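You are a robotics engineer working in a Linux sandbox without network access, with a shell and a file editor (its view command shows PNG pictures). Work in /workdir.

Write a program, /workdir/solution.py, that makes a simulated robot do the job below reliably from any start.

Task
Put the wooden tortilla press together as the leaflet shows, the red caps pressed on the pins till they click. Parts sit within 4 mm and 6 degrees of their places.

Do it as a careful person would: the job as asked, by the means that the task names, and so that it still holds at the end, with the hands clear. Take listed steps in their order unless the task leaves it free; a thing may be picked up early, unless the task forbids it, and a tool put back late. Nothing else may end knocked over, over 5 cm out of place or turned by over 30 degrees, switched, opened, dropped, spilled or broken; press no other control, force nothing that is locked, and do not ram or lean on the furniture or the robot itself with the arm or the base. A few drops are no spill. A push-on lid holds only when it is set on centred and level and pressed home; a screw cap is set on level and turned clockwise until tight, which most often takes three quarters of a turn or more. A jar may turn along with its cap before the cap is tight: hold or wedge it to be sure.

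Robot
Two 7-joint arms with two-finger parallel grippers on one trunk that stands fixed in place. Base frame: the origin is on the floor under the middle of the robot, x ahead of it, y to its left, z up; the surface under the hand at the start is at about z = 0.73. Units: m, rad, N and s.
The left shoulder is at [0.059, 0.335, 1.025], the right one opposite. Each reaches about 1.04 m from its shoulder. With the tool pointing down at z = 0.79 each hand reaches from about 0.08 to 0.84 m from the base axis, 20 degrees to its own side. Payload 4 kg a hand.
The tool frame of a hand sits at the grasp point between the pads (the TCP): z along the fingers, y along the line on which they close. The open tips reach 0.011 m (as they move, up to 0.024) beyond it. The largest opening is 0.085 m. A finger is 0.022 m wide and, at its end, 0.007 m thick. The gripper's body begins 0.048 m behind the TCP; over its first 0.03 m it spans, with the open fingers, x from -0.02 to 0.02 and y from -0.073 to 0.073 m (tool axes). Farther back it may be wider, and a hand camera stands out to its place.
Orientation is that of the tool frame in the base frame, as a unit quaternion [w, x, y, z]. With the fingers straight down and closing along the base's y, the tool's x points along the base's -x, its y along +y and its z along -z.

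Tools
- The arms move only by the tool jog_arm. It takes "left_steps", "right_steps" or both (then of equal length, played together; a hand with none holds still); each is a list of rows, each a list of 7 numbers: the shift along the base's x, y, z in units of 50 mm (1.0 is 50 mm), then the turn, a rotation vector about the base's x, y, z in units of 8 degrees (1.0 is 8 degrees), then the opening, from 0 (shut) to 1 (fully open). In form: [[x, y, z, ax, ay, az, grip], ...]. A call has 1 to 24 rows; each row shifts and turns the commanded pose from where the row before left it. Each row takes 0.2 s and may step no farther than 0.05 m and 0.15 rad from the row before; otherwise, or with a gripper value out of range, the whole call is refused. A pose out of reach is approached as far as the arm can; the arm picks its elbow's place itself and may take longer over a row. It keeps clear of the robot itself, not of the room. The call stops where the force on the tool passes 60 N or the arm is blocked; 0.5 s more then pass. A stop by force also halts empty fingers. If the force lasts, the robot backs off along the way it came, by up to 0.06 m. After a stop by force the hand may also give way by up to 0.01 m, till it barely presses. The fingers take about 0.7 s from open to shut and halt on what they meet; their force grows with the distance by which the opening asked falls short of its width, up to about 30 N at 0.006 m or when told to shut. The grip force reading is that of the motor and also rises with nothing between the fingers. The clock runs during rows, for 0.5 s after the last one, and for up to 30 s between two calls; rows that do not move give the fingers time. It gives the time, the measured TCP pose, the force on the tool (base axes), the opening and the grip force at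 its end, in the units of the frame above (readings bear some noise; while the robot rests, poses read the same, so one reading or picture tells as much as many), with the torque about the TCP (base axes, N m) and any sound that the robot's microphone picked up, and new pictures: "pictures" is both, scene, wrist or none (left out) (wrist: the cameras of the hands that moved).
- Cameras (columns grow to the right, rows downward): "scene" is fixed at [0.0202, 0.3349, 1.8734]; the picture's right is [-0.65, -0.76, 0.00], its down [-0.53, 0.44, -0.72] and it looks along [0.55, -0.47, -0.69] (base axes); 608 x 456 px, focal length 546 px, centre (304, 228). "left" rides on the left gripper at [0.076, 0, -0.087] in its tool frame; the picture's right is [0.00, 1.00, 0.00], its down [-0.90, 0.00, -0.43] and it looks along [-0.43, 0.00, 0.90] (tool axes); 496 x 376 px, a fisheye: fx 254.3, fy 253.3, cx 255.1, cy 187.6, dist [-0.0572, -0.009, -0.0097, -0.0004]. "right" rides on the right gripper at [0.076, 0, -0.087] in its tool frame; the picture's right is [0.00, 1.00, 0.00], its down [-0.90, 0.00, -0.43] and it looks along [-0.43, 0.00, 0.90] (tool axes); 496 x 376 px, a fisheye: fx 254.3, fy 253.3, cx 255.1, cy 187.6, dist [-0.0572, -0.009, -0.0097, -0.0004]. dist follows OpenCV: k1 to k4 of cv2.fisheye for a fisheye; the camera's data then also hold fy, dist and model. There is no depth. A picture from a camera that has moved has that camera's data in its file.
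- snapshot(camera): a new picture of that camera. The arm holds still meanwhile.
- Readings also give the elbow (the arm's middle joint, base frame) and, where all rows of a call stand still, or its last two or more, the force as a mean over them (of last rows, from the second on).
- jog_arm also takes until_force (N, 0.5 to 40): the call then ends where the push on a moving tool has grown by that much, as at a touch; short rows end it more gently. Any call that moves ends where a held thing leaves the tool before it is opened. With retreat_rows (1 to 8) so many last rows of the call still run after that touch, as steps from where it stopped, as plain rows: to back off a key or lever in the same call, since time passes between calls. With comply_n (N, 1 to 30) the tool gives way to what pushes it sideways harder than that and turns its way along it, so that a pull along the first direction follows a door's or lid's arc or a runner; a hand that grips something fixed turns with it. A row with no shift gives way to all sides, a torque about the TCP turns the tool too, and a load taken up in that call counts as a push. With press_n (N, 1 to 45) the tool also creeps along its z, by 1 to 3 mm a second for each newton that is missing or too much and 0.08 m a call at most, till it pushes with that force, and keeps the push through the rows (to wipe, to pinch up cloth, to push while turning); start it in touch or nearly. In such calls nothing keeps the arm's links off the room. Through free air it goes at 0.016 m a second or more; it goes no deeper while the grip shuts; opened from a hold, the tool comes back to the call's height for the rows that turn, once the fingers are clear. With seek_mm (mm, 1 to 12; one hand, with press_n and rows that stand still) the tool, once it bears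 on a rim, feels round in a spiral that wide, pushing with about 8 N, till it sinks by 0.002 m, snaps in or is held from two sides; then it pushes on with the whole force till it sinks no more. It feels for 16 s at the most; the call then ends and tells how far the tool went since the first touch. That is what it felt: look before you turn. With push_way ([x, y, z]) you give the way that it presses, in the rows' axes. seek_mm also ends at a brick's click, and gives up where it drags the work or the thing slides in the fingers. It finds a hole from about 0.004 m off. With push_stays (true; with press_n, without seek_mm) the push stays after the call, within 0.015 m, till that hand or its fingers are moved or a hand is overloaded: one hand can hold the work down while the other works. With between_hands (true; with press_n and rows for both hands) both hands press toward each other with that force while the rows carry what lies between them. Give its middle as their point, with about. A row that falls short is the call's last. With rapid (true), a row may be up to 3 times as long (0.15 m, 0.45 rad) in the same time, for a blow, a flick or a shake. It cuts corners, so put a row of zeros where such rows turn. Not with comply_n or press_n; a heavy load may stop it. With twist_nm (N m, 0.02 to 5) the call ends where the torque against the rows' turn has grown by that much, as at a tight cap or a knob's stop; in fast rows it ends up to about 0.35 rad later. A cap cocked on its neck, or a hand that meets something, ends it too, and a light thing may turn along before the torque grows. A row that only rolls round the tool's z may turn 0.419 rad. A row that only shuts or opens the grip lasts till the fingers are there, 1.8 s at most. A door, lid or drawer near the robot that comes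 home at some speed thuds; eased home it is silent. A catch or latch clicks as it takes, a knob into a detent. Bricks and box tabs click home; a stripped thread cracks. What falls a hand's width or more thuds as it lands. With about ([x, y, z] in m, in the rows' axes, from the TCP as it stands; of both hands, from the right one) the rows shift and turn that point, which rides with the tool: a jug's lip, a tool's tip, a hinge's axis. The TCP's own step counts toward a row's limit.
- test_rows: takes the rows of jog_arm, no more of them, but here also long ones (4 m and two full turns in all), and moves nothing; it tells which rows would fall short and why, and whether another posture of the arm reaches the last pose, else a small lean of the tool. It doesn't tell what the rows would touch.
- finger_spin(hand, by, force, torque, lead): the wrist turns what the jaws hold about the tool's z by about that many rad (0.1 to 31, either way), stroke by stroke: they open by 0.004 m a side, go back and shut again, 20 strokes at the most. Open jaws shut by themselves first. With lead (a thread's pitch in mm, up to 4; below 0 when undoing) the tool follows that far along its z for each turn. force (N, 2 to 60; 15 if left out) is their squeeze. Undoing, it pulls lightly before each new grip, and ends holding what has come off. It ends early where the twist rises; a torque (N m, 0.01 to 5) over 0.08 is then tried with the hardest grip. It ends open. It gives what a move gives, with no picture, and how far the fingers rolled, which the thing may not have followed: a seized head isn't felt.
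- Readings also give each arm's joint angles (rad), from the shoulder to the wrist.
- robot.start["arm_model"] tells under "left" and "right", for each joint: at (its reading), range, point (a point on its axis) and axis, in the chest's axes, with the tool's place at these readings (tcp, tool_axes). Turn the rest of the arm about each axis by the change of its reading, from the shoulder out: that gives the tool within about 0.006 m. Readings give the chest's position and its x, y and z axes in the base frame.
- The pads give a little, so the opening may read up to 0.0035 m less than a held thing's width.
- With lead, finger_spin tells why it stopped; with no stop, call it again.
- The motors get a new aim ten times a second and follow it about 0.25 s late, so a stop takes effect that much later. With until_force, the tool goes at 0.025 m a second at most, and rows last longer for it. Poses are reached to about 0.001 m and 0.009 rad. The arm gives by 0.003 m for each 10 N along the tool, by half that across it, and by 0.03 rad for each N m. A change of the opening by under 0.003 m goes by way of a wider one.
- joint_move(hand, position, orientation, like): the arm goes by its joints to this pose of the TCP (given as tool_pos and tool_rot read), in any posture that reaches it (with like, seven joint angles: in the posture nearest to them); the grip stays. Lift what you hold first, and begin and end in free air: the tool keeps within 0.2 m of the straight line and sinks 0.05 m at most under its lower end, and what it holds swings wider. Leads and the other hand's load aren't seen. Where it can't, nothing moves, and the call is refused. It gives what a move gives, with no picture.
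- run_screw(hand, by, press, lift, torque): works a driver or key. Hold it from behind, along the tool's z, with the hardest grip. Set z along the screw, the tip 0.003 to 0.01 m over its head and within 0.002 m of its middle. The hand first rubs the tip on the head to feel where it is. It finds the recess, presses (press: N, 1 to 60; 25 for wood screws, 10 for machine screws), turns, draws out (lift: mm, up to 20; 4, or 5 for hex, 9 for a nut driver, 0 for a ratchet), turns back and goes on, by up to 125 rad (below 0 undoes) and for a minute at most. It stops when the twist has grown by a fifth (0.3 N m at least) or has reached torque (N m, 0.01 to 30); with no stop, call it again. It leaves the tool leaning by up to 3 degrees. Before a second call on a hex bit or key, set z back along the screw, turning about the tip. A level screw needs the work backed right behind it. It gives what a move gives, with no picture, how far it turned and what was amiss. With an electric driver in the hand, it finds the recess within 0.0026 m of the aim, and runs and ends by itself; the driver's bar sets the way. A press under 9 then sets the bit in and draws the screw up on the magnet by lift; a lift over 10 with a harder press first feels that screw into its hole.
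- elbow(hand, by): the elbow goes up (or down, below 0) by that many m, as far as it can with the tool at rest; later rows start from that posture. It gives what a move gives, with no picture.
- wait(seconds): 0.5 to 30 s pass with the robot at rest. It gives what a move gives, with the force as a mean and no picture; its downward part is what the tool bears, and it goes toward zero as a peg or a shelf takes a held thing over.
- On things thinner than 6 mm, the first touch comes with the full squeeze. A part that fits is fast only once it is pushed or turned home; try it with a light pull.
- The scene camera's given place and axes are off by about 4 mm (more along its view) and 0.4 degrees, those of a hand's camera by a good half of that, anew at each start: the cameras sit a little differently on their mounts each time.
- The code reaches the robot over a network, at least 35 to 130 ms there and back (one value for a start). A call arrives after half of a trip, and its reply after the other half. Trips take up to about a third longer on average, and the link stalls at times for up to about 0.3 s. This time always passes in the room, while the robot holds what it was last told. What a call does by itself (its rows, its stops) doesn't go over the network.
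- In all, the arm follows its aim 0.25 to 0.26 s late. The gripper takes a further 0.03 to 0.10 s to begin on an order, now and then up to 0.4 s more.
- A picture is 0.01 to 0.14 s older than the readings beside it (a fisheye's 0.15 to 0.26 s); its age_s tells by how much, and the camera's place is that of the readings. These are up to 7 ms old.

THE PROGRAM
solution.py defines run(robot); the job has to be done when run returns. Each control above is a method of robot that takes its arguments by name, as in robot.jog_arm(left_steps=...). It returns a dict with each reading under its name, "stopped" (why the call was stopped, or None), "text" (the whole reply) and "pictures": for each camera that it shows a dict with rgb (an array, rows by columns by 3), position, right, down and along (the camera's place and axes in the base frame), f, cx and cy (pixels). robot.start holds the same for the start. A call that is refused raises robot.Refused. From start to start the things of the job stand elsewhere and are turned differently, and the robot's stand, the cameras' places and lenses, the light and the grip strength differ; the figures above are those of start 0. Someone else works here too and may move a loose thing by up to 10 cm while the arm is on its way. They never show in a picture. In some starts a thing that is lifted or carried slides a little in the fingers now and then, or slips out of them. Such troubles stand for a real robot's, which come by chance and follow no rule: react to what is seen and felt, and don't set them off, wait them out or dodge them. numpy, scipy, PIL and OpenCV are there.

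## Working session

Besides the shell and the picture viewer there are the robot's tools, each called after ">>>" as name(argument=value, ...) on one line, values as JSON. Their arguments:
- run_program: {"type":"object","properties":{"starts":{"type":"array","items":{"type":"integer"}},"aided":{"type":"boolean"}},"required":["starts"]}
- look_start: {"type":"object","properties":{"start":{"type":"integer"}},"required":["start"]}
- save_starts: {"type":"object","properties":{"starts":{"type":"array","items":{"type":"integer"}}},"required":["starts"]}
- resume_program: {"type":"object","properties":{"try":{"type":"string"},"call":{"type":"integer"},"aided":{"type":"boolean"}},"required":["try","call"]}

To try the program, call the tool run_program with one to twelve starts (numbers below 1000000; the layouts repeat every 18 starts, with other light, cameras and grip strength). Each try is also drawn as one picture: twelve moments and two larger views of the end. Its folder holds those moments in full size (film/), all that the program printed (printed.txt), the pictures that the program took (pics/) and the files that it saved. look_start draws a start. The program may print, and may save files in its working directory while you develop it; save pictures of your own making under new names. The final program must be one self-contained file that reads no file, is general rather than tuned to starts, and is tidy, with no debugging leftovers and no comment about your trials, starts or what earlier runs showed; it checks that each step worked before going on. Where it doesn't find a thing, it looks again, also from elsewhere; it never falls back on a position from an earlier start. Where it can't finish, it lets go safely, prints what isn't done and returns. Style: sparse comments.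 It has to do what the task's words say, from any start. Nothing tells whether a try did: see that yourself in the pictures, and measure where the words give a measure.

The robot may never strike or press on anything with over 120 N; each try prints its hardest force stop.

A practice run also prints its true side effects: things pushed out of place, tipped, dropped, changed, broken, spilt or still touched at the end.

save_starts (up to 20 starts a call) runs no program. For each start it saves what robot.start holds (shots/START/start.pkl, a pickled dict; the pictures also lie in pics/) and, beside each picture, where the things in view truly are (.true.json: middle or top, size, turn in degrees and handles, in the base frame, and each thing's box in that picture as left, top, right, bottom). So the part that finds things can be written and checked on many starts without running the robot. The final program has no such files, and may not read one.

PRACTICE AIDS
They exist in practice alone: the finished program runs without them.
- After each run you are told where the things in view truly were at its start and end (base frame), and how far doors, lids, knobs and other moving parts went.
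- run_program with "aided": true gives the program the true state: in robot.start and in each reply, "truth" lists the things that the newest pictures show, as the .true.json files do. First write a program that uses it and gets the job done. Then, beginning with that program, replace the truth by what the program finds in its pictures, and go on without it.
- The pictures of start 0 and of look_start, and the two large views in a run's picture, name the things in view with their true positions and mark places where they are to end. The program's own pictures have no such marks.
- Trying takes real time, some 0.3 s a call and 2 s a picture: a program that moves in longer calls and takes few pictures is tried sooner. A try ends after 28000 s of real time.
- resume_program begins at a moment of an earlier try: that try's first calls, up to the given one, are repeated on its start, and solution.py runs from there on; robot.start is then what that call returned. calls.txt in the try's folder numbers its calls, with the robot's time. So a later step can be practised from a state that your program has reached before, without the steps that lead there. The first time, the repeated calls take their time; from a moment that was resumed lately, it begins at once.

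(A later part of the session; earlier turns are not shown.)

View /workdir/pics/m0.png

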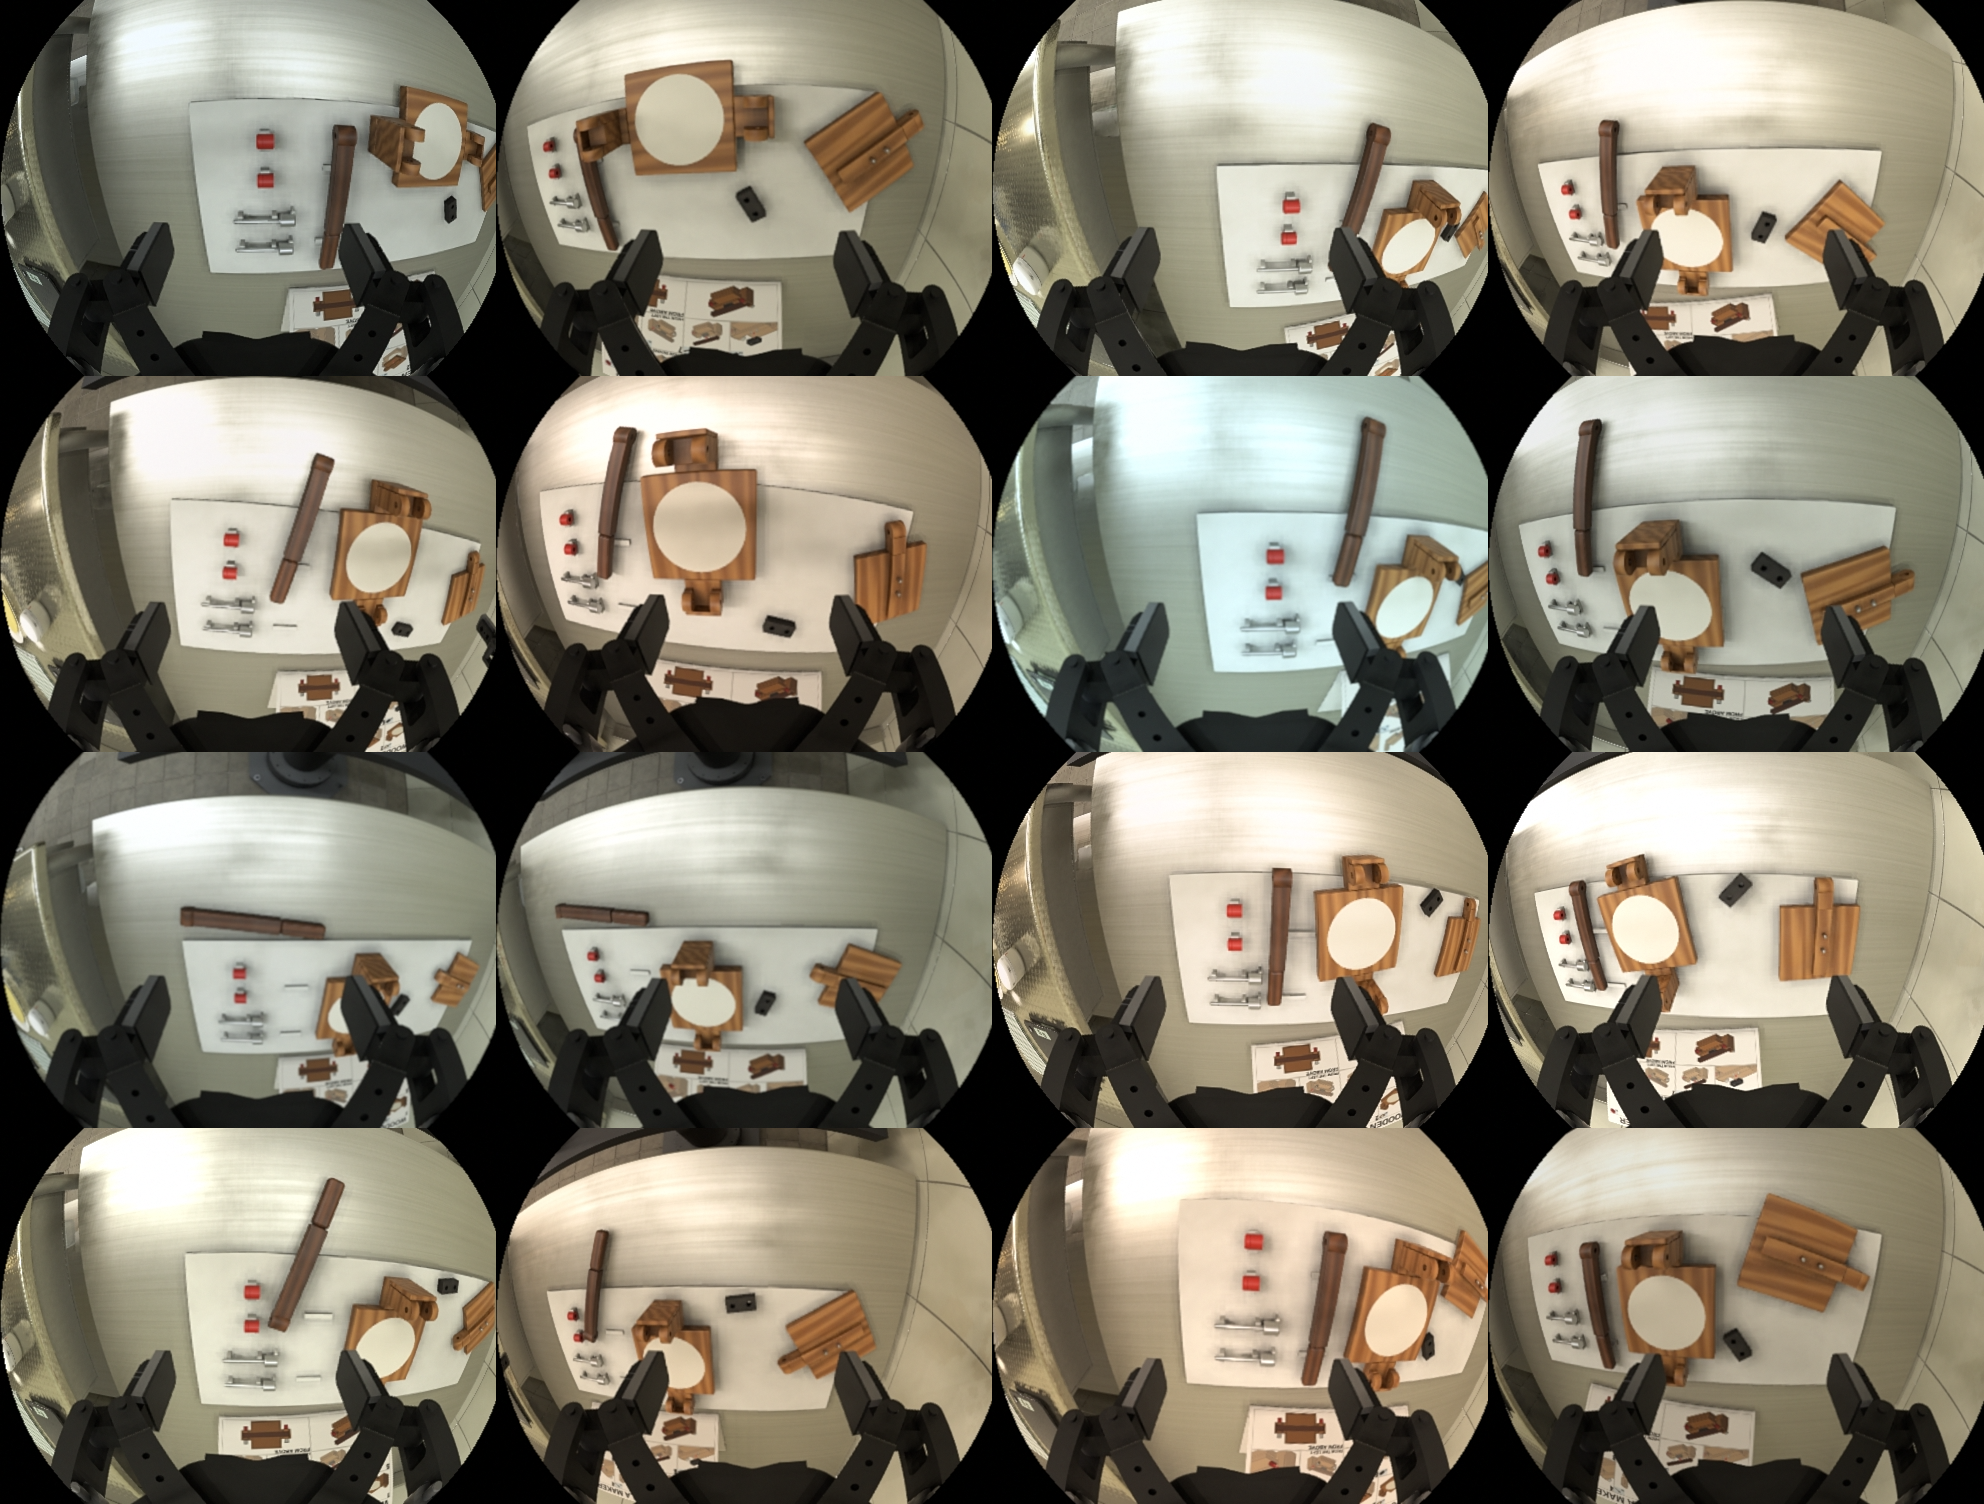

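View /workdir/runs/002_start7/pics/000_scene.png

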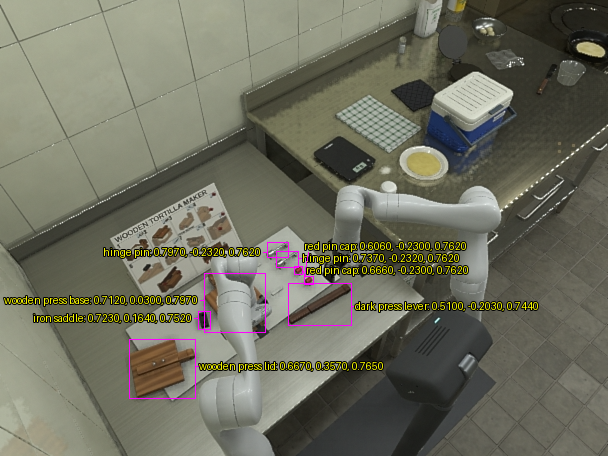

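```bash
mkdir -p /workdir/dev; cd /workdir; cat > dev/cam.py <<'EOF'
import numpy as np, json, cv2
from PIL import Image
def load(path):
    d=json.load(open(path.replace('.png','.json')))
    d={k:(np.array(v) if isinstance(v,list) else v) for k,v in d.items()}
    d['rgb']=np.array(Image.open(path).convert('RGB'))
    return d
def axes(p): return np.array([p['right'],p['down'],p['along']])
def project(p,X):
    c=(np.asarray(X,float)-p['position'])@axes(p).T
    if 'dist' not in p:
        return np.stack([p['cx']+p['f']*c[...,0]/c[...,2],p['cy']+p['f']*c[...,1]/c[...,2]],-1)
    r=np.hypot(c[...,0],c[...,1])+1e-12; th=np.arctan2(r,c[...,2]); k=p['dist']; t2=th*th
    d=th*(1+t2*(k[0]+t2*(k[1]+t2*(k[2]+t2*k[3]))))
    return np.stack([p['cx']+p['f']*d*c[...,0]/r,p['cy']+p['fy']*d*c[...,1]/r],-1)
def ray(p,uv):
    uv=np.asarray(uv,float)
    x=(uv[...,0]-p['cx'])/p['f']; y=(uv[...,1]-p['cy'])/p.get('fy',p['f'])
    if 'dist' not in p:
        c=np.stack([x,y,np.ones_like(x)],-1)
    else:
        d=np.hypot(x,y)+1e-12; th=d.copy(); k=p['dist']
        for _ in range(20):
            t2=th*th; th=d/(1+t2*(k[0]+t2*(k[1]+t2*(k[2]+t2*k[3]))))
        c=np.stack([np.sin(th)*x/d,np.sin(th)*y/d,np.cos(th)],-1)
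    w=c@axes(p)
    return w/np.linalg.norm(w,axis=-1,keepdims=True)
def on_z(p,uv,z):
    r=ray(p,uv); return p['position']+r*((z-p['position'][2])/r[...,2])[...,None]
def ortho(p,o,ex,ey,w,h,res):
    u=(np.arange(int(w/res))+.5)*res-w/2; v=(np.arange(int(h/res))+.5)*res-h/2
    X=np.asarray(o)+u[None,:,None]*np.asarray(ex)+v[:,None,None]*np.asarray(ey)
    m=project(p,X).astype(np.float32)
    return cv2.remap(p['rgb'],m[...,0],m[...,1],cv2.INTER_CUBIC)
EOF
cd dev; python3 -c "
from cam import *
p=load('../shots/0/pics/000_scene.png')
print(on_z(p,[[80,370],[222,278]],0.73)); print(on_z(p,[[15,260],[180,182]],0.96))
"
```

```text
[[ 0.90806319  0.28540912  0.73      ]
 [ 0.9319989  -0.13701118  0.73      ]]
[[ 1.09960079  0.28927423  0.96      ]
 [ 1.1034649  -0.14679627  0.96      ]]
```

```bash
cd /workdir; cat > dev/xlib.py <<'EOF'
import numpy as np, pickle
from scipy.spatial.transform import Rotation as Rot
DOWN=np.diag([-1.,1.,-1.])
def rz(a): return Rot.from_euler('z',a,degrees=True).as_matrix()
def ry(a): return Rot.from_euler('y',a,degrees=True).as_matrix()
def rx(a): return Rot.from_euler('x',a,degrees=True).as_matrix()
def qm(q): return Rot.from_quat([q[1],q[2],q[3],q[0]]).as_matrix()
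def mq(R):
    q=Rot.from_matrix(R).as_quat(); return [float(q[3]),float(q[0]),float(q[1]),float(q[2])]
CAM=np.array([0.076,0,-0.087])
CAMR=np.array([[0,1,0],[-0.9019,0,-0.432],[-0.432,0,0.9019]])
class X:
    def __init__(s,robot):
        s.r=robot; s.last=robot.start; s.grip={h:min(1,s.last[h+'_grip_width']/0.085) for h in('left','right')}
    def pose(s,h): return np.array(s.last[h+'_tool_pos']),qm(s.last[h+'_tool_rot'])
    def go(s,h,p=None,R=None,g=None,step=0.045,rstep=0.14,hold=0,**kw):
        p0,R0=s.pose(h)
        p=p0 if p is None else np.array(p,float); R=R0 if R is None else R
        if g is not None: s.grip[h]=g
        d=p-p0; w=Rot.from_matrix(R@R0.T).as_rotvec()
        n=max(1,int(np.ceil(max(np.linalg.norm(d)/step,np.linalg.norm(w)/rstep))))
        row=[float(v) for v in np.r_[d/n/0.05,w/n/np.radians(8),s.grip[h]]]
        rows=[row]*n+[[0,0,0,0,0,0,float(s.grip[h])]]*hold
        while rows:
            s.last=s.r.jog_arm(**{h+'_steps':rows[:24]},**{'pictures':'none',**kw}); rows=rows[24:]
            if s.last['stopped']: print('STOP',s.last['stopped']); break
        pp,RR=s.pose(h)
        print(h,'at',pp.round(4),'err',((pp-p)*1000).round(1),np.degrees(Rot.from_matrix(RR@R.T).as_rotvec()).round(2),'F',s.last[h+'_wrist_force'],'w',s.last[h+'_grip_width'],'t',s.last['time'])
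        return s.last
    def look(s,h,target,dist,R):
        along=R@CAMR[2]
        s.go(h,np.array(target)-along*dist-R@CAM,R)
        return s.r.snapshot(camera=h)
EOF
cat > dev/mk.sh <<'EOF'
#!/bin/bash
cd /workdir/dev; cat "$@" > ../solution.py
EOF
chmod +x dev/mk.sh
cat > dev/e1.py <<'EOF'
def run(robot):
    x=X(robot)
    x.go('right',[0.45,-0.40,1.05])
    R=ry(-40)@DOWN
    r=x.look('left',[0.99,0.075,0.87],0.30,R)
    print(r['text']); print(r.keys())
    for y in (0.22,0.125,0.03,-0.07):
        x.look('left',[1.0,y,0.90],0.17,R)
    R=ry(-20)@DOWN
    for y in (-0.07,0.03,0.125,0.22):
        x.look('left',[0.95,y,0.79],0.18,R)
    robot.snapshot(camera='scene')
EOF
dev/mk.sh xlib.py e1.py
```

```text
(no output)
```

>>> run_program(starts=[0], aided=true)

```text
start 0: the program ran to its end; ended at 16 s after 20 calls; force stops 0; side effects: none; picture: runs/003_start0/film.png
truly, at the start (base frame, m): wooden press base middle [0.666, -0.024, 0.797], turned -81.0 degrees; wooden press lid middle [0.753, 0.265, 0.765], turned -121.0 degrees; iron saddle middle [0.69, 0.115, 0.752], turned -90.0 degrees; dark press lever middle [0.722, -0.17, 0.762], turned -90.0 degrees; hinge pin middle [0.805, -0.287, 0.762], turned -5.0 degrees; hinge pin middle [0.745, -0.287, 0.762], turned -5.0 degrees; red pin cap middle [0.674, -0.285, 0.762], turned 0.0 degrees; red pin cap middle [0.614, -0.285, 0.762], turned 0.0 degrees; white prep board middle [0.72, -0.025, 0.746], turned -90.0 degrees
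truly, at the end (base frame, m): wooden press base middle [0.666, -0.024, 0.797], turned -81.0 degrees; wooden press lid middle [0.753, 0.265, 0.765], turned -121.0 degrees; iron saddle middle [0.69, 0.115, 0.752], turned -90.0 degrees; dark press lever middle [0.722, -0.17, 0.762], turned -90.0 degrees; hinge pin middle [0.805, -0.287, 0.762], turned -5.0 degrees; hinge pin middle [0.745, -0.287, 0.762], turned -5.0 degrees; red pin cap middle [0.674, -0.285, 0.762], turned 0.0 degrees; red pin cap middle [0.614, -0.285, 0.762], turned 0.0 degrees; press leaflet middle [1.007, 0.08, 0.863], turned -91.0 degrees; white prep board middle [0.72, -0.025, 0.746], turned -90.0 degrees; dial middle [0.64, -0.71, 0.948], turned to 0.0 degrees (shut 0.0, open 355.0); kitchen timer middle [0.64, -0.71, 0.917], turned -100.0 degrees
truly, parts that move: dial turns from 0 (shut) to 355 (open) degrees: 0 at the start, 0 to 0 on the way, 0 at the end
right at [ 0.4504 -0.3989  1.0503] err [0.4 1.1 0.3] [ 0.11 -0.    0.11] F [0.0, 0.0, 0.1] w 0.085 t 1.6
left at [0.8307 0.0747 0.975 ] err [-0.2 -0.3 -1.2] [ 0.08  0.48 -0.22] F [0.5, 0.0, 1.5] w 0.0852 t 3.8
taken
dict_keys(['stopped', 'text', 'taken', 'truth', 'pictures'])
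left at [0.9602 0.2182 0.953 ] err [ 0.9 -1.8  0.5] [-0.15 -0.5   0.07] F [-0.2, 0.4, 0.4] w 0.0852 t 5.7
left at [0.9593 0.1668 0.9512] err [-0.  41.8 -1.3] [ 0.03 -0.6   0.25] F [-0.2, 0.0, 0.7] w 0.0852 t 6.9
left at [0.9551 0.145  0.951 ] err [ -4.2 115.   -1.5] [-0.15 -0.71  0.07] F [0.0, 0.6, -0.1] w 0.0852 t 8.4
left at [0.9537 0.1356 0.9507] err [ -5.6 205.6  -1.8] [-0.32 -0.86 -0.12] F [-0.7, -0.9, 0.5] w 0.0852 t 9.4
left at [0.9501 0.1282 0.9472] err [ 27.5 198.2  87. ] [ -0.34 -20.86  -0.06] F [0.9, -0.7, -0.4] w 0.0852 t 11.1
left at [0.9456 0.1207 0.9387] err [23.  90.7 78.5] [ -0.45 -19.62  -0.08] F [0.0, -0.2, 0.4] w 0.0852 t 12.6
left at [0.943  0.1207 0.9356] err [20.4 -4.3 75.4] [ -0.57 -18.9   -0.1 ] F [0.4, -0.1, 0.2] w 0.0852 t 13.7
left at [0.9375 0.1381 0.922 ] err [ 14.9 -81.9  61.8] [ -0.55 -16.36  -0.21] F [0.1, -0.5, 0.2] w 0.0852 t 15.3
```

```bash
cd /workdir; ls runs/003_start0 runs/003_start0/*/; cat runs/003_start0/calls.txt | cut -c1-300; cat > dev/mont.py <<'EOF'
import sys
from PIL import Image, ImageDraw
# usage: mont.py out cols scale rot files...
out,cols,sc,rot=sys.argv[1],int(sys.argv[2]),float(sys.argv[3]),int(sys.argv[4])
ims=[]
for f in sys.argv[5:]:
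    im=Image.open(f).convert('RGB').rotate(rot,expand=True); im=im.resize((int(im.width*sc),int(im.height*sc)),Image.LANCZOS)
    ImageDraw.Draw(im).text((3,3),'/'.join(f.split('/')[-3:]),fill=(255,255,0)); ims.append(im)
w=max(i.width for i in ims);h=max(i.height for i in ims)
W=Image.new('RGB',(w*cols,h*((len(ims)+cols-1)//cols)))
for k,i in enumerate(ims): W.paste(i,((k%cols)*w,(k//cols)*h))
W.save(out)
EOF
python3 dev/mont.py pics/m0.png 2 2 180 $(ls runs/003_start0/pics/*left.png | sed -n '2,3p;4p;10p')
```

```text
runs/003_start0:
calls.txt
film
film.png
pics
printed.txt
solution.py

runs/003_start0/film/:
00_0s.png
01_0s.png
02_6s.png
03_6s.png
04_6s.png
05_11s.png
06_11s.png
07_16s.png
08_16s.png
09_16s.png
10_16s.png
11_16s.png

runs/003_start0/pics/:
000_left.json
000_left.png
000_right.json
000_right.png
000_scene.json
000_scene.png
003_left.json
003_left.png
006_left.json
006_left.png
008_left.json
008_left.png
010_left.json
010_left.png
012_left.json
012_left.png
015_left.json
015_left.png
017_left.json
017_left.png
019_left.json
019_left.png
021_left.json
021_left.png
022_scene.json
022_scene.png
1 1.6 s jog_arm
2 3.8 s jog_arm
3 3.9 s snapshot
4 5.7 s jog_arm
5 5.8 s snapshot
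6 6.9 s jog_arm
7 7.0 s snapshot
8 8.4 s jog_arm
9 8.5 s snapshot
10 9.4 s jog_arm
11 9.5 s snapshot
12 11.1 s jog_arm
13 11.2 s snapshot
14 12.6 s jog_arm
15 12.7 s snapshot
16 13.7 s jog_arm
17 13.8 s snapshot
18 15.3 s jog_arm
19 15.4 s snapshot
20 15.6 s snapshot
```

View /workdir/pics/m0.png

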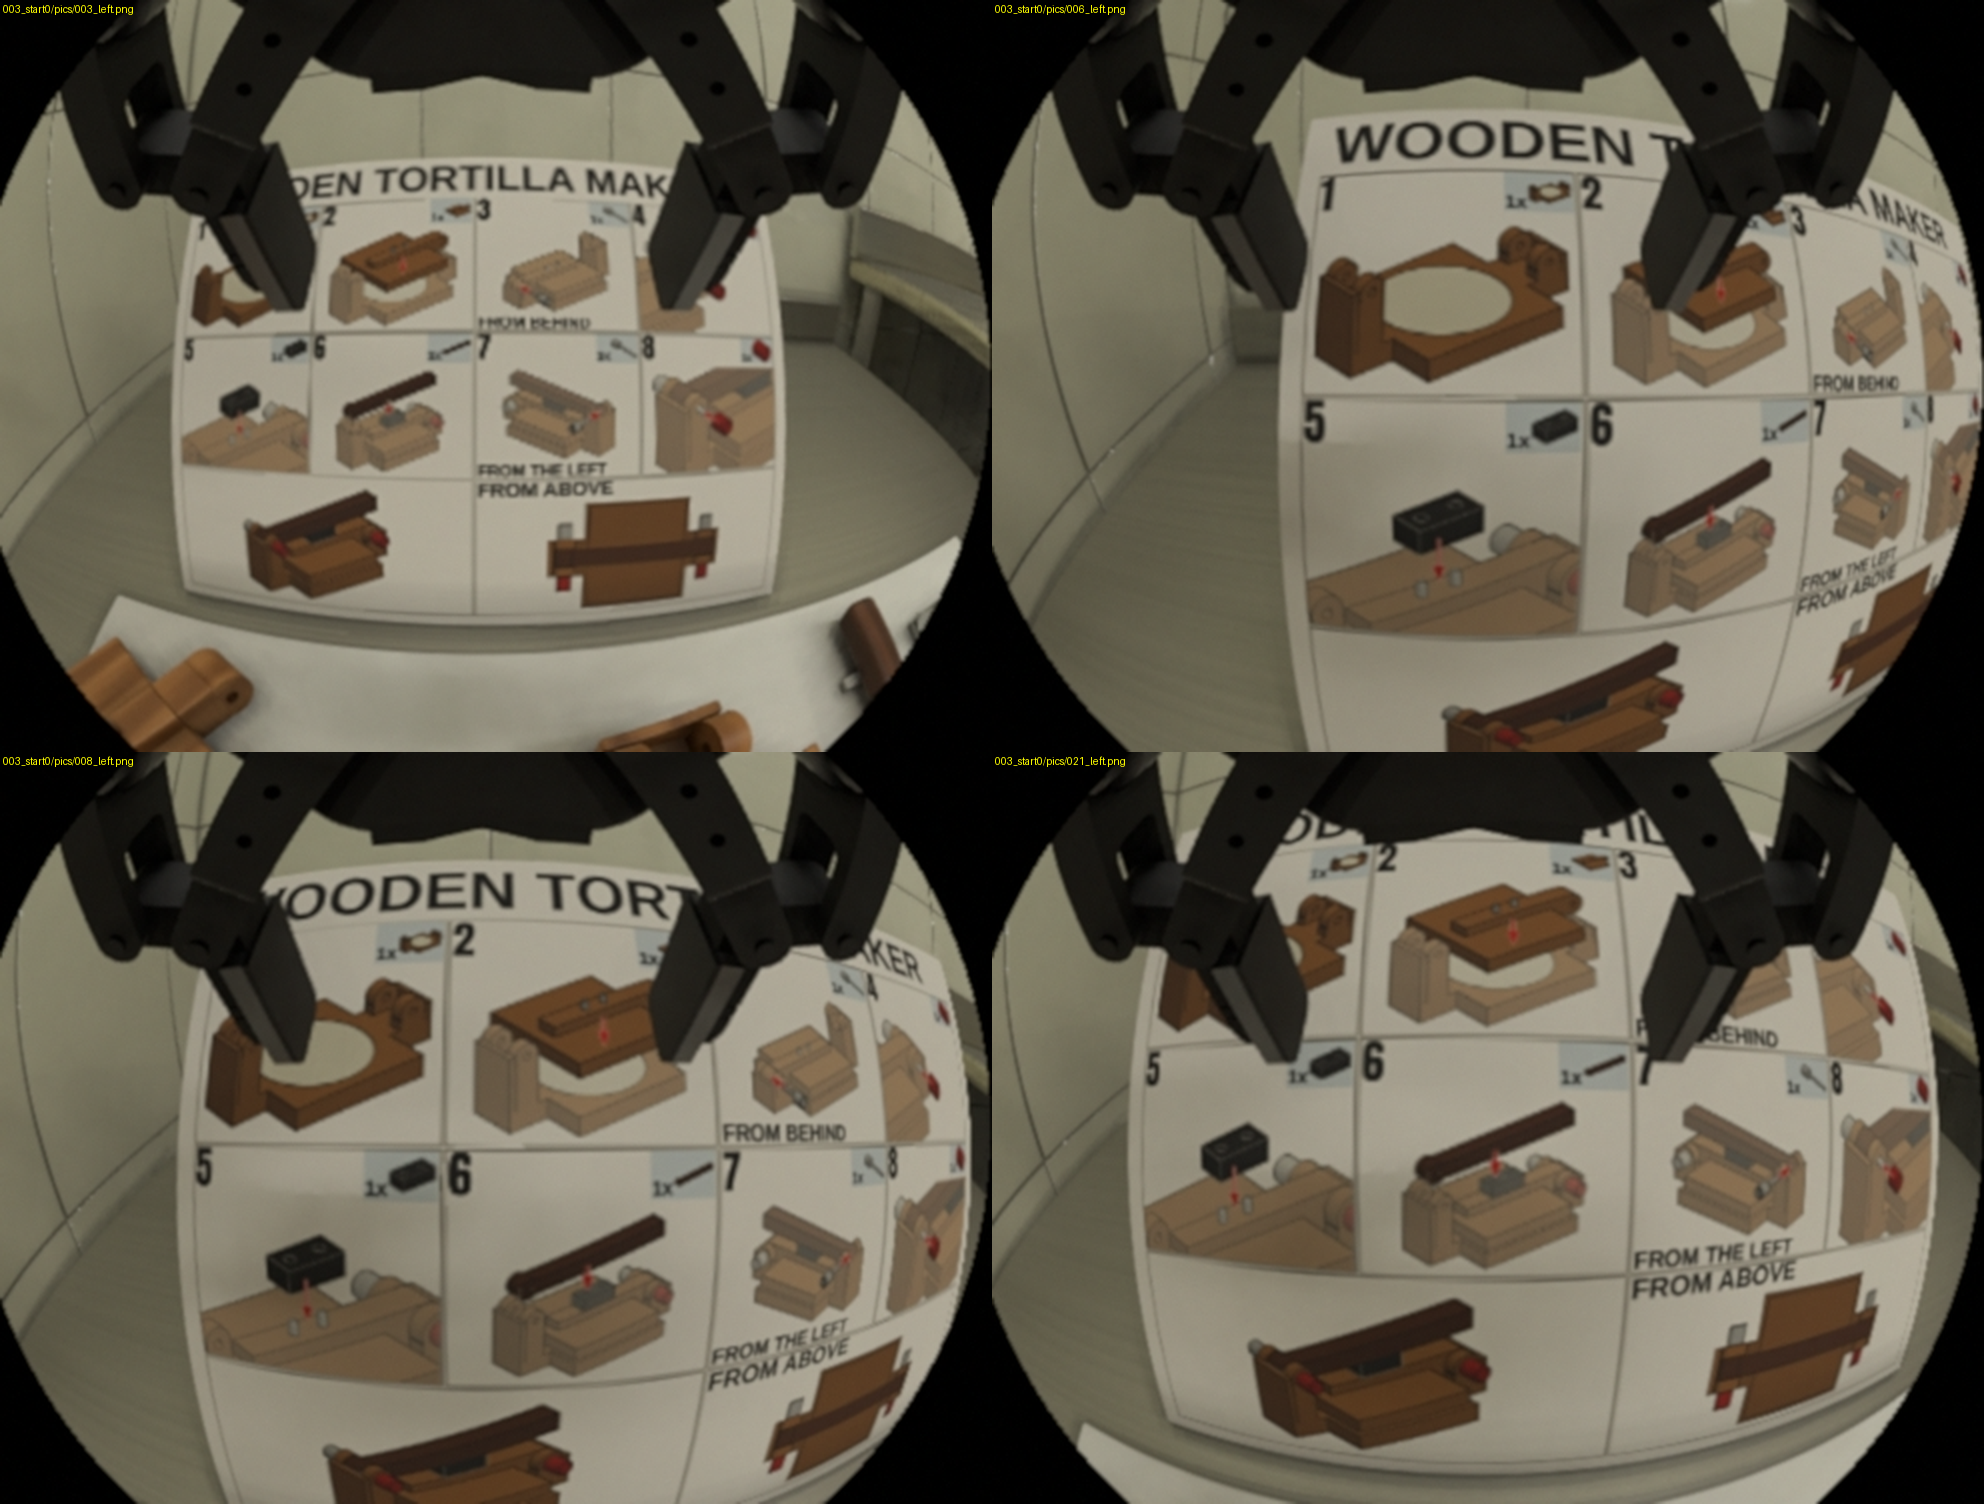

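```bash
cd /workdir; cat > dev/e2.py <<'EOF'
def run(robot):
    x=X(robot)
    print(robot.start['truth'])
    x.go('left',[0.45,0.45,1.05])
    R=ry(-35)@DOWN
    for y in (0.03,-0.07):
        x.look('right',[0.89,y,0.90],0.17,R)
    R=ry(-25)@DOWN
    for y in (-0.07,0.03):
        x.look('right',[0.86,y,0.81],0.17,R)
    x.go('right',[0.6,-0.2,0.95],DOWN)
    def view(h,t,yaw,pitch,d):
        R=rz(yaw)@ry(-pitch)@DOWN
        x.look(h,t,d,R)
    view('right',[0.633,-0.213,0.762],0,-20,0.15)
    view('right',[0.53,-0.213,0.762],0,-20,0.15)
    view('right',[0.633,-0.213,0.762],0,20,0.15)
    view('right',[0.55,-0.213,0.762],60,10,0.15)
    view('right',[0.55,-0.213,0.762],90,25,0.15)
    view('right',[0.66,-0.213,0.762],90,25,0.15)
    view('right',[0.50,-0.096,0.762],90,25,0.17)
    view('right',[0.60,-0.096,0.762],90,25,0.17)
    view('right',[0.70,-0.096,0.762],90,25,0.17)
    view('right',[0.70,0.049,0.79],90,35,0.18)
    view('right',[0.60,0.049,0.79],90,35,0.25)
    view('right',[0.49,0.049,0.82],90,40,0.18)
    view('right',[0.49,0.049,0.84],45,20,0.18)
    view('right',[0.49,0.049,0.84],0,-20,0.17)
    view('right',[0.6,0.049,0.80],0,-20,0.25)
    view('right',[0.71,0.049,0.80],0,-20,0.17)
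    view('right',[0.71,0.049,0.80],0,15,0.2)
    view('right',[0.55,-0.096,0.77],0,-20,0.22)
    view('right',[0.66,-0.096,0.77],0,-20,0.22)
    x.go('right',[0.5,-0.3,1.05],DOWN)
    view('left',[0.594,0.392,0.77],0,-20,0.25)
    view('left',[0.594,0.392,0.77],-25,25,0.2)
    view('left',[0.594,0.392,0.77],-70,15,0.2)
    view('left',[0.594,0.392,0.77],-115,15,0.2)
    view('left',[0.471,0.188,0.76],-40,10,0.15)
    view('left',[0.471,0.188,0.76],-40,-20,0.15)
    view('left',[0.49,0.049,0.82],-90,40,0.18)
    view('left',[0.60,0.049,0.79],-90,35,0.25)
    view('left',[0.70,0.049,0.79],-90,35,0.18)
    x.go('left',[0.6,0.15,1.0])
    view('left',[0.50,0.049,0.82],-150,15,0.22)
EOF
dev/mk.sh xlib.py e2.py
```

```text
(no output)
```

>>> run_program(starts=[13], aided=true)

```text
start 13: the program ran to its end; ended at 69 s after 70 calls; force stops 0; side effects: none; picture: runs/004_start13/film.png
truly, at the start (base frame, m): wooden press base middle [0.605, 0.049, 0.797], turned -89.0 degrees; wooden press lid middle [0.594, 0.392, 0.765], turned -25.0 degrees; iron saddle middle [0.471, 0.188, 0.752], turned 140.0 degrees; dark press lever middle [0.608, -0.096, 0.762], turned -89.0 degrees; hinge pin middle [0.693, -0.212, 0.762], turned -5.0 degrees; hinge pin middle [0.633, -0.213, 0.762], turned -5.0 degrees; red pin cap middle [0.562, -0.212, 0.762], turned 1.0 degrees; red pin cap middle [0.502, -0.212, 0.762], turned 1.0 degrees; white prep board middle [0.605, 0.049, 0.746], turned -89.0 degrees
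truly, at the end (base frame, m): wooden press base middle [0.605, 0.049, 0.797], turned -89.0 degrees; wooden press lid middle [0.594, 0.392, 0.765], turned -25.0 degrees; iron saddle middle [0.471, 0.188, 0.752], turned 140.0 degrees; dark press lever middle [0.608, -0.096, 0.762], turned -89.0 degrees; hinge pin middle [0.693, -0.212, 0.762], turned -5.0 degrees; hinge pin middle [0.633, -0.213, 0.762], turned -5.0 degrees; red pin cap middle [0.562, -0.212, 0.762], turned 1.0 degrees; red pin cap middle [0.502, -0.212, 0.762], turned 1.0 degrees; white prep board middle [0.605, 0.049, 0.746], turned -89.0 degrees; dial middle [0.54, -0.66, 0.948], turned to 0.0 degrees (shut 0.0, open 355.0); kitchen timer middle [0.54, -0.66, 0.917], turned -100.0 degrees; press leaflet middle [0.924, 0.083, 0.863], turned -92.0 degrees
truly, parts that move: dial turns from 0 (shut) to 355 (open) degrees: 0 at the start, 0 to 0 on the way, 0 at the end
32.6
right at [0.4693 0.029  0.9108] err [-1.3 -0.6  0.6] [0.05 0.18 0.4 ] F [-0.3, -0.1, -0.2] w 0.0853 t 35.3
right at [0.515  0.0505 0.9007] err [-0.1  1.5 -0.7] [-0.15  0.04 -0.21] F [-0.6, -0.2, -0.4] w 0.0853 t 37.6
right at [0.5537 0.0504 0.9174] err [-63.6   1.4 -23.7] [-0.13 -0.19 -0.09] F [-0.7, 0.1, -0.2] w 0.0853 t 40.1
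right at [0.5553 0.0499 0.9168] err [-179.8    0.9   55.4] [-0.15 -0.19 -0.21] F [-0.4, -0.4, -0.6] w 0.0853 t 41.5
right at [0.6743 0.0502 0.8875] err [-1.5  1.2 -0. ] [-0.04 -0.06  0.34] F [1.2, 0.4, -1.0] w 0.0853 t 43.4
right at [ 0.5675 -0.0926  0.8796] err [-2.7  3.4 -1.6] [ 0.05 -0.3  -0.36] F [-0.7, -0.8, -0.5] w 0.0853 t 45.1
right at [ 0.6319 -0.0969  0.8833] err [-48.3  -0.9   2.1] [-0.23  0.28  0.04] F [0.1, 0.3, 0.8] w 0.0853 t 46.8
right at [ 0.4981 -0.3026  1.0529] err [-1.9 -2.6  2.9] [0.   0.11 0.11] F [0.3, -0.6, 0.0] w 0.0853 t 50.3
left at [0.6105 0.3911 0.9124] err [-0.8 -0.9  1.3] [-0.09  0.15  0.13] F [-0.5, -0.2, 0.6] w 0.0852 t 52.0
STOP stopped in row 5 (left hand): the arm was blocked (upper arm on something outside); the commanded pose is now the measured one
left at [0.5852 0.3975 0.887 ] err [ 35.5 -15.2  36.8] [ 6.54 26.69 13.73] F [-0.8, -0.1, -0.2] w 0.0852 t 53.6
STOP stopped in row 3 (left hand): the arm was blocked (upper arm on something outside); the commanded pose is now the measured one
left at [0.5871 0.3842 0.8888] err [  4.8 -40.   31.3] [ 9.5  12.76 51.11] F [0.4, 1.1, -0.8] w 0.0852 t 55.6
STOP stopped in row 2 (left hand): the arm was blocked (upper arm on something outside); the commanded pose is now the measured one
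left at [0.5872 0.3847 0.8891] err [-21.3 -38.3  31.6] [14.92  8.26 92.94] F [0.2, 0.1, -0.3] w 0.0852 t 56.7
left at [0.4762 0.1885 0.8095] err [3.2 2.2 0. ] [-0.09 -0.09  0.33] F [-0.4, 1.0, 0.4] w 0.0852 t 59.4
left at [0.4889 0.1687 0.8014] err [-2.8 -1.9 -0.1] [-0.36 -0.   -0.32] F [-0.3, 0.2, 0.7] w 0.0852 t 61.8
left at [0.49   0.1183 0.8562] err [  0.   19.5 -20.4] [14.83  6.9  12.05] F [-0.2, 0.1, -0.1] w 0.0852 t 64.6
left at [0.4907 0.1188 0.8558] err [-109.3  -35.8  -29.3] [ 9.77  6.28 12.35] F [-0.2, 0.0, 0.7] w 0.0852 t 65.8
left at [0.4908 0.119  0.856 ] err [-209.2   25.3    5.3] [ 9.85  6.36 12.32] F [0.2, 0.0, 0.1] w 0.0852 t 66.8
left at [0.492  0.1191 0.8583] err [-108.   -30.9 -141.7] [-0.09  0.07 -0.02] F [-0.4, -0.2, -1.1] w 0.0852 t 67.8
left at [0.4921 0.1192 0.8585] err [-48.8  46.6 -64.2] [-7.1   9.19 73.05] F [0.3, -1.0, 0.4] w 0.0852 t 68.6
```

```bash
cd /workdir; head -c 4500 runs/004_start13/printed.txt | cut -c1-400; ls runs/004_start13/pics/*.png | wc -l;  python3 dev/mont.py pics/m0.png 2 2 180 $(ls runs/004_start13/pics/*right.png | sed -n '2,5p')
```

```text
[{'name': 'wooden press base', 'centre': [0.605, 0.049, 0.797], 'size': [0.17, 0.28, 0.111], 'yaw': -89.0, 'tilt': 0, 'foot_top_z': [0.742, 0.853]}, {'name': 'wooden press lid', 'centre': [0.594, 0.392, 0.765], 'size': [0.156, 0.21, 0.046], 'yaw': -25.0, 'tilt': 0, 'foot_top_z': [0.742, 0.788]}, {'name': 'iron saddle', 'centre': [0.471, 0.188, 0.752], 'size': [0.028, 0.056, 0.02], 'yaw': 140.0, 't
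left at [0.4518 0.4493 1.0492] err [ 1.8 -0.7 -0.8] [0. 0. 0.] F [0.5, -0.9, 0.7] w 0.0852 t 2.9
right at [0.8547 0.0282 0.9516] err [ 0.6 -1.8 -4.2] [ 0.14 -0.17 -0.07] F [-0.4, -0.3, 0.0] w 0.0853 t 6.6
right at [ 0.8526 -0.0688  0.9602] err [-1.5  1.2  4.4] [ 0.   -0.02  0.  ] F [-0.1, 0.1, -0.3] w 0.0853 t 8.1
right at [ 0.8345 -0.0686  0.8732] err [0.2 1.4 2. ] [-0.22  0.18 -0.05] F [1.6, -0.3, -0.1] w 0.0853 t 9.6
right at [0.833  0.0069 0.8706] err [ -1.3 -23.1  -0.6] [ 0.2  -0.07  0.16] F [0.4, 1.1, 0.3] w 0.0853 t 11.3
right at [ 0.6047 -0.1999  0.9474] err [ 4.7  0.1 -2.6] [ 0.11 -0.11 -0.11] F [0.1, 0.1, -0.1] w 0.0853 t 14.8
right at [ 0.6558 -0.2149  0.806 ] err [-4.2 -1.9  2.5] [-0.23  0.04  0.04] F [0.3, 0.1, 1.1] w 0.0853 t 17.1
right at [ 0.5578 -0.2133  0.8026] err [ 0.8 -0.3 -0.9] [0.25 0.04 0.07] F [-0.6, 0.0, -0.2] w 0.0853 t 19.3
right at [ 0.6268 -0.2131  0.8102] err [-0.2 -0.1 -1. ] [-0.11 -0.04 -0.02] F [-0.3, 1.2, -0.2] w 0.0853 t 21.9
right at [ 0.5517 -0.2099  0.8116] err [0.4 0.8 0.1] [ 0.13 -0.12 -0.03] F [-0.6, 0.6, -1.0] w 0.0853 t 24.4
right at [ 0.552  -0.2108  0.8116] err [ 2.  12.5  1.1] [-12.7    3.46 -25.81] F [-0.1, 0.5, 0.0] w 0.0853 t 25.9
right at [ 0.5519 -0.2108  0.8118] err [-108.1   12.5    1.3] [-12.78   3.36 -25.77] F [0.1, 0.2, 0.8] w 0.0853 t 26.8
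right at [ 0.5502 -0.2094  0.8108] err [ 50.2 -87.7 -12.4] [-12.55   3.51 -25.31] F [0.5, 0.2, -0.3] w 0.0853 t 27.9
right at [ 0.5504 -0.2095  0.8112] err [-49.6 -87.8 -12. ] [-12.55   3.35 -25.34] F [0.3, 0.9, 0.1] w 0.0853 t 28.8
right at [ 0.5504 -0.2095  0.8111] err [-149.6  -87.8  -12.1] [-12.55   3.35 -25.34] F [0.2, -0.8, -0.4] w 0.0853 t 29.8
right at [ 0.5506 -0.2083  0.8123] err [-149.4 -212.6  -38.4] [-22.38   5.57 -25.07] F [0.4, 0.2, 0.3] w 0.0853 t 30.7
right at [ 0.5513 -0.2067  0.8118] err [ -48.7 -150.1  -73.3] [-21.9    5.37 -24.95] F [-0.4, 0.3, -0.4] w 0.0853 t 31.6
right at [ 0.5473 -0.1964  0.8152] err [  57.3 -195.6  -61.4] [-25.56   6.3  -23.81] F [0.6, -0.1, -0.2] w 0.0853 t 32.6
right at [0.4693 0.029  0.9108] err [-1.3 -0.6  0.6] [0.05 0.18 0.4 ] F [-0.3, -0.1, -0.2] w 0.0853 t 35.3
right at [0.515  0.0505 0.9007] err [-0.1  1.5 -0.7] [-0.15  0.04 -0.21] F [-0.6, -0.2, -0.4] w 0.0853 t 37.6
right at [0.5537 0.0504 0.9174] err [-63.6   1.4 -23.7] [-0.13 -0.19 -0.09] F [-0.7, 0.1, -0.2] w 0.0853 t 40.1
right at [0.5553 0.0499 0.9168] err [-179.8    0.9   55.4] [-0.15 -0.19 -0.21] F [-0.4, -0.4, -0.6] w 0.0853 t 41.5
right at [0.6743 0.0502 0.8875] err [-1.5  1.2 -0. ] [-0.04 -0.06  0.34] F [1.2, 0.4, -1.0] w 0.0853 t 43.4
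right at [ 0.5675 -0.0926  0.8796] err [-2.7  3.4 -1.6] [ 0.05 -0.3  -0.36] F [-0.7, -0.8, -0.5] w 0.0853 t 45.1
right at [ 0.6319 -0.0969  0.8833] err [-48.3  -0.9   2.1] [-0.23  0.28  0.04] F [0.1, 0.3, 0.8] w 0.0853 t 46.8
right at [ 0.4981 -0.3026  1.0529] err [-1.9 -2.6  2.9] [0.   0.11 0.11] F [0.3, -0.6, 0.0] w 0.0853 t 50.3
left at [0.6105 0.3911 0.9124] err [-0.8 -0.9  1.3] [-0.09  0.15  0.13] F [-0.5, -0.2, 0.6] w 0.0852 t 52.0
STOP stopped in row 5 (left hand): the arm was blocked (upper arm on something outside); the commanded pose is now the measured one
left at [0.5852 0.3975 0.887 ] err [
36
```

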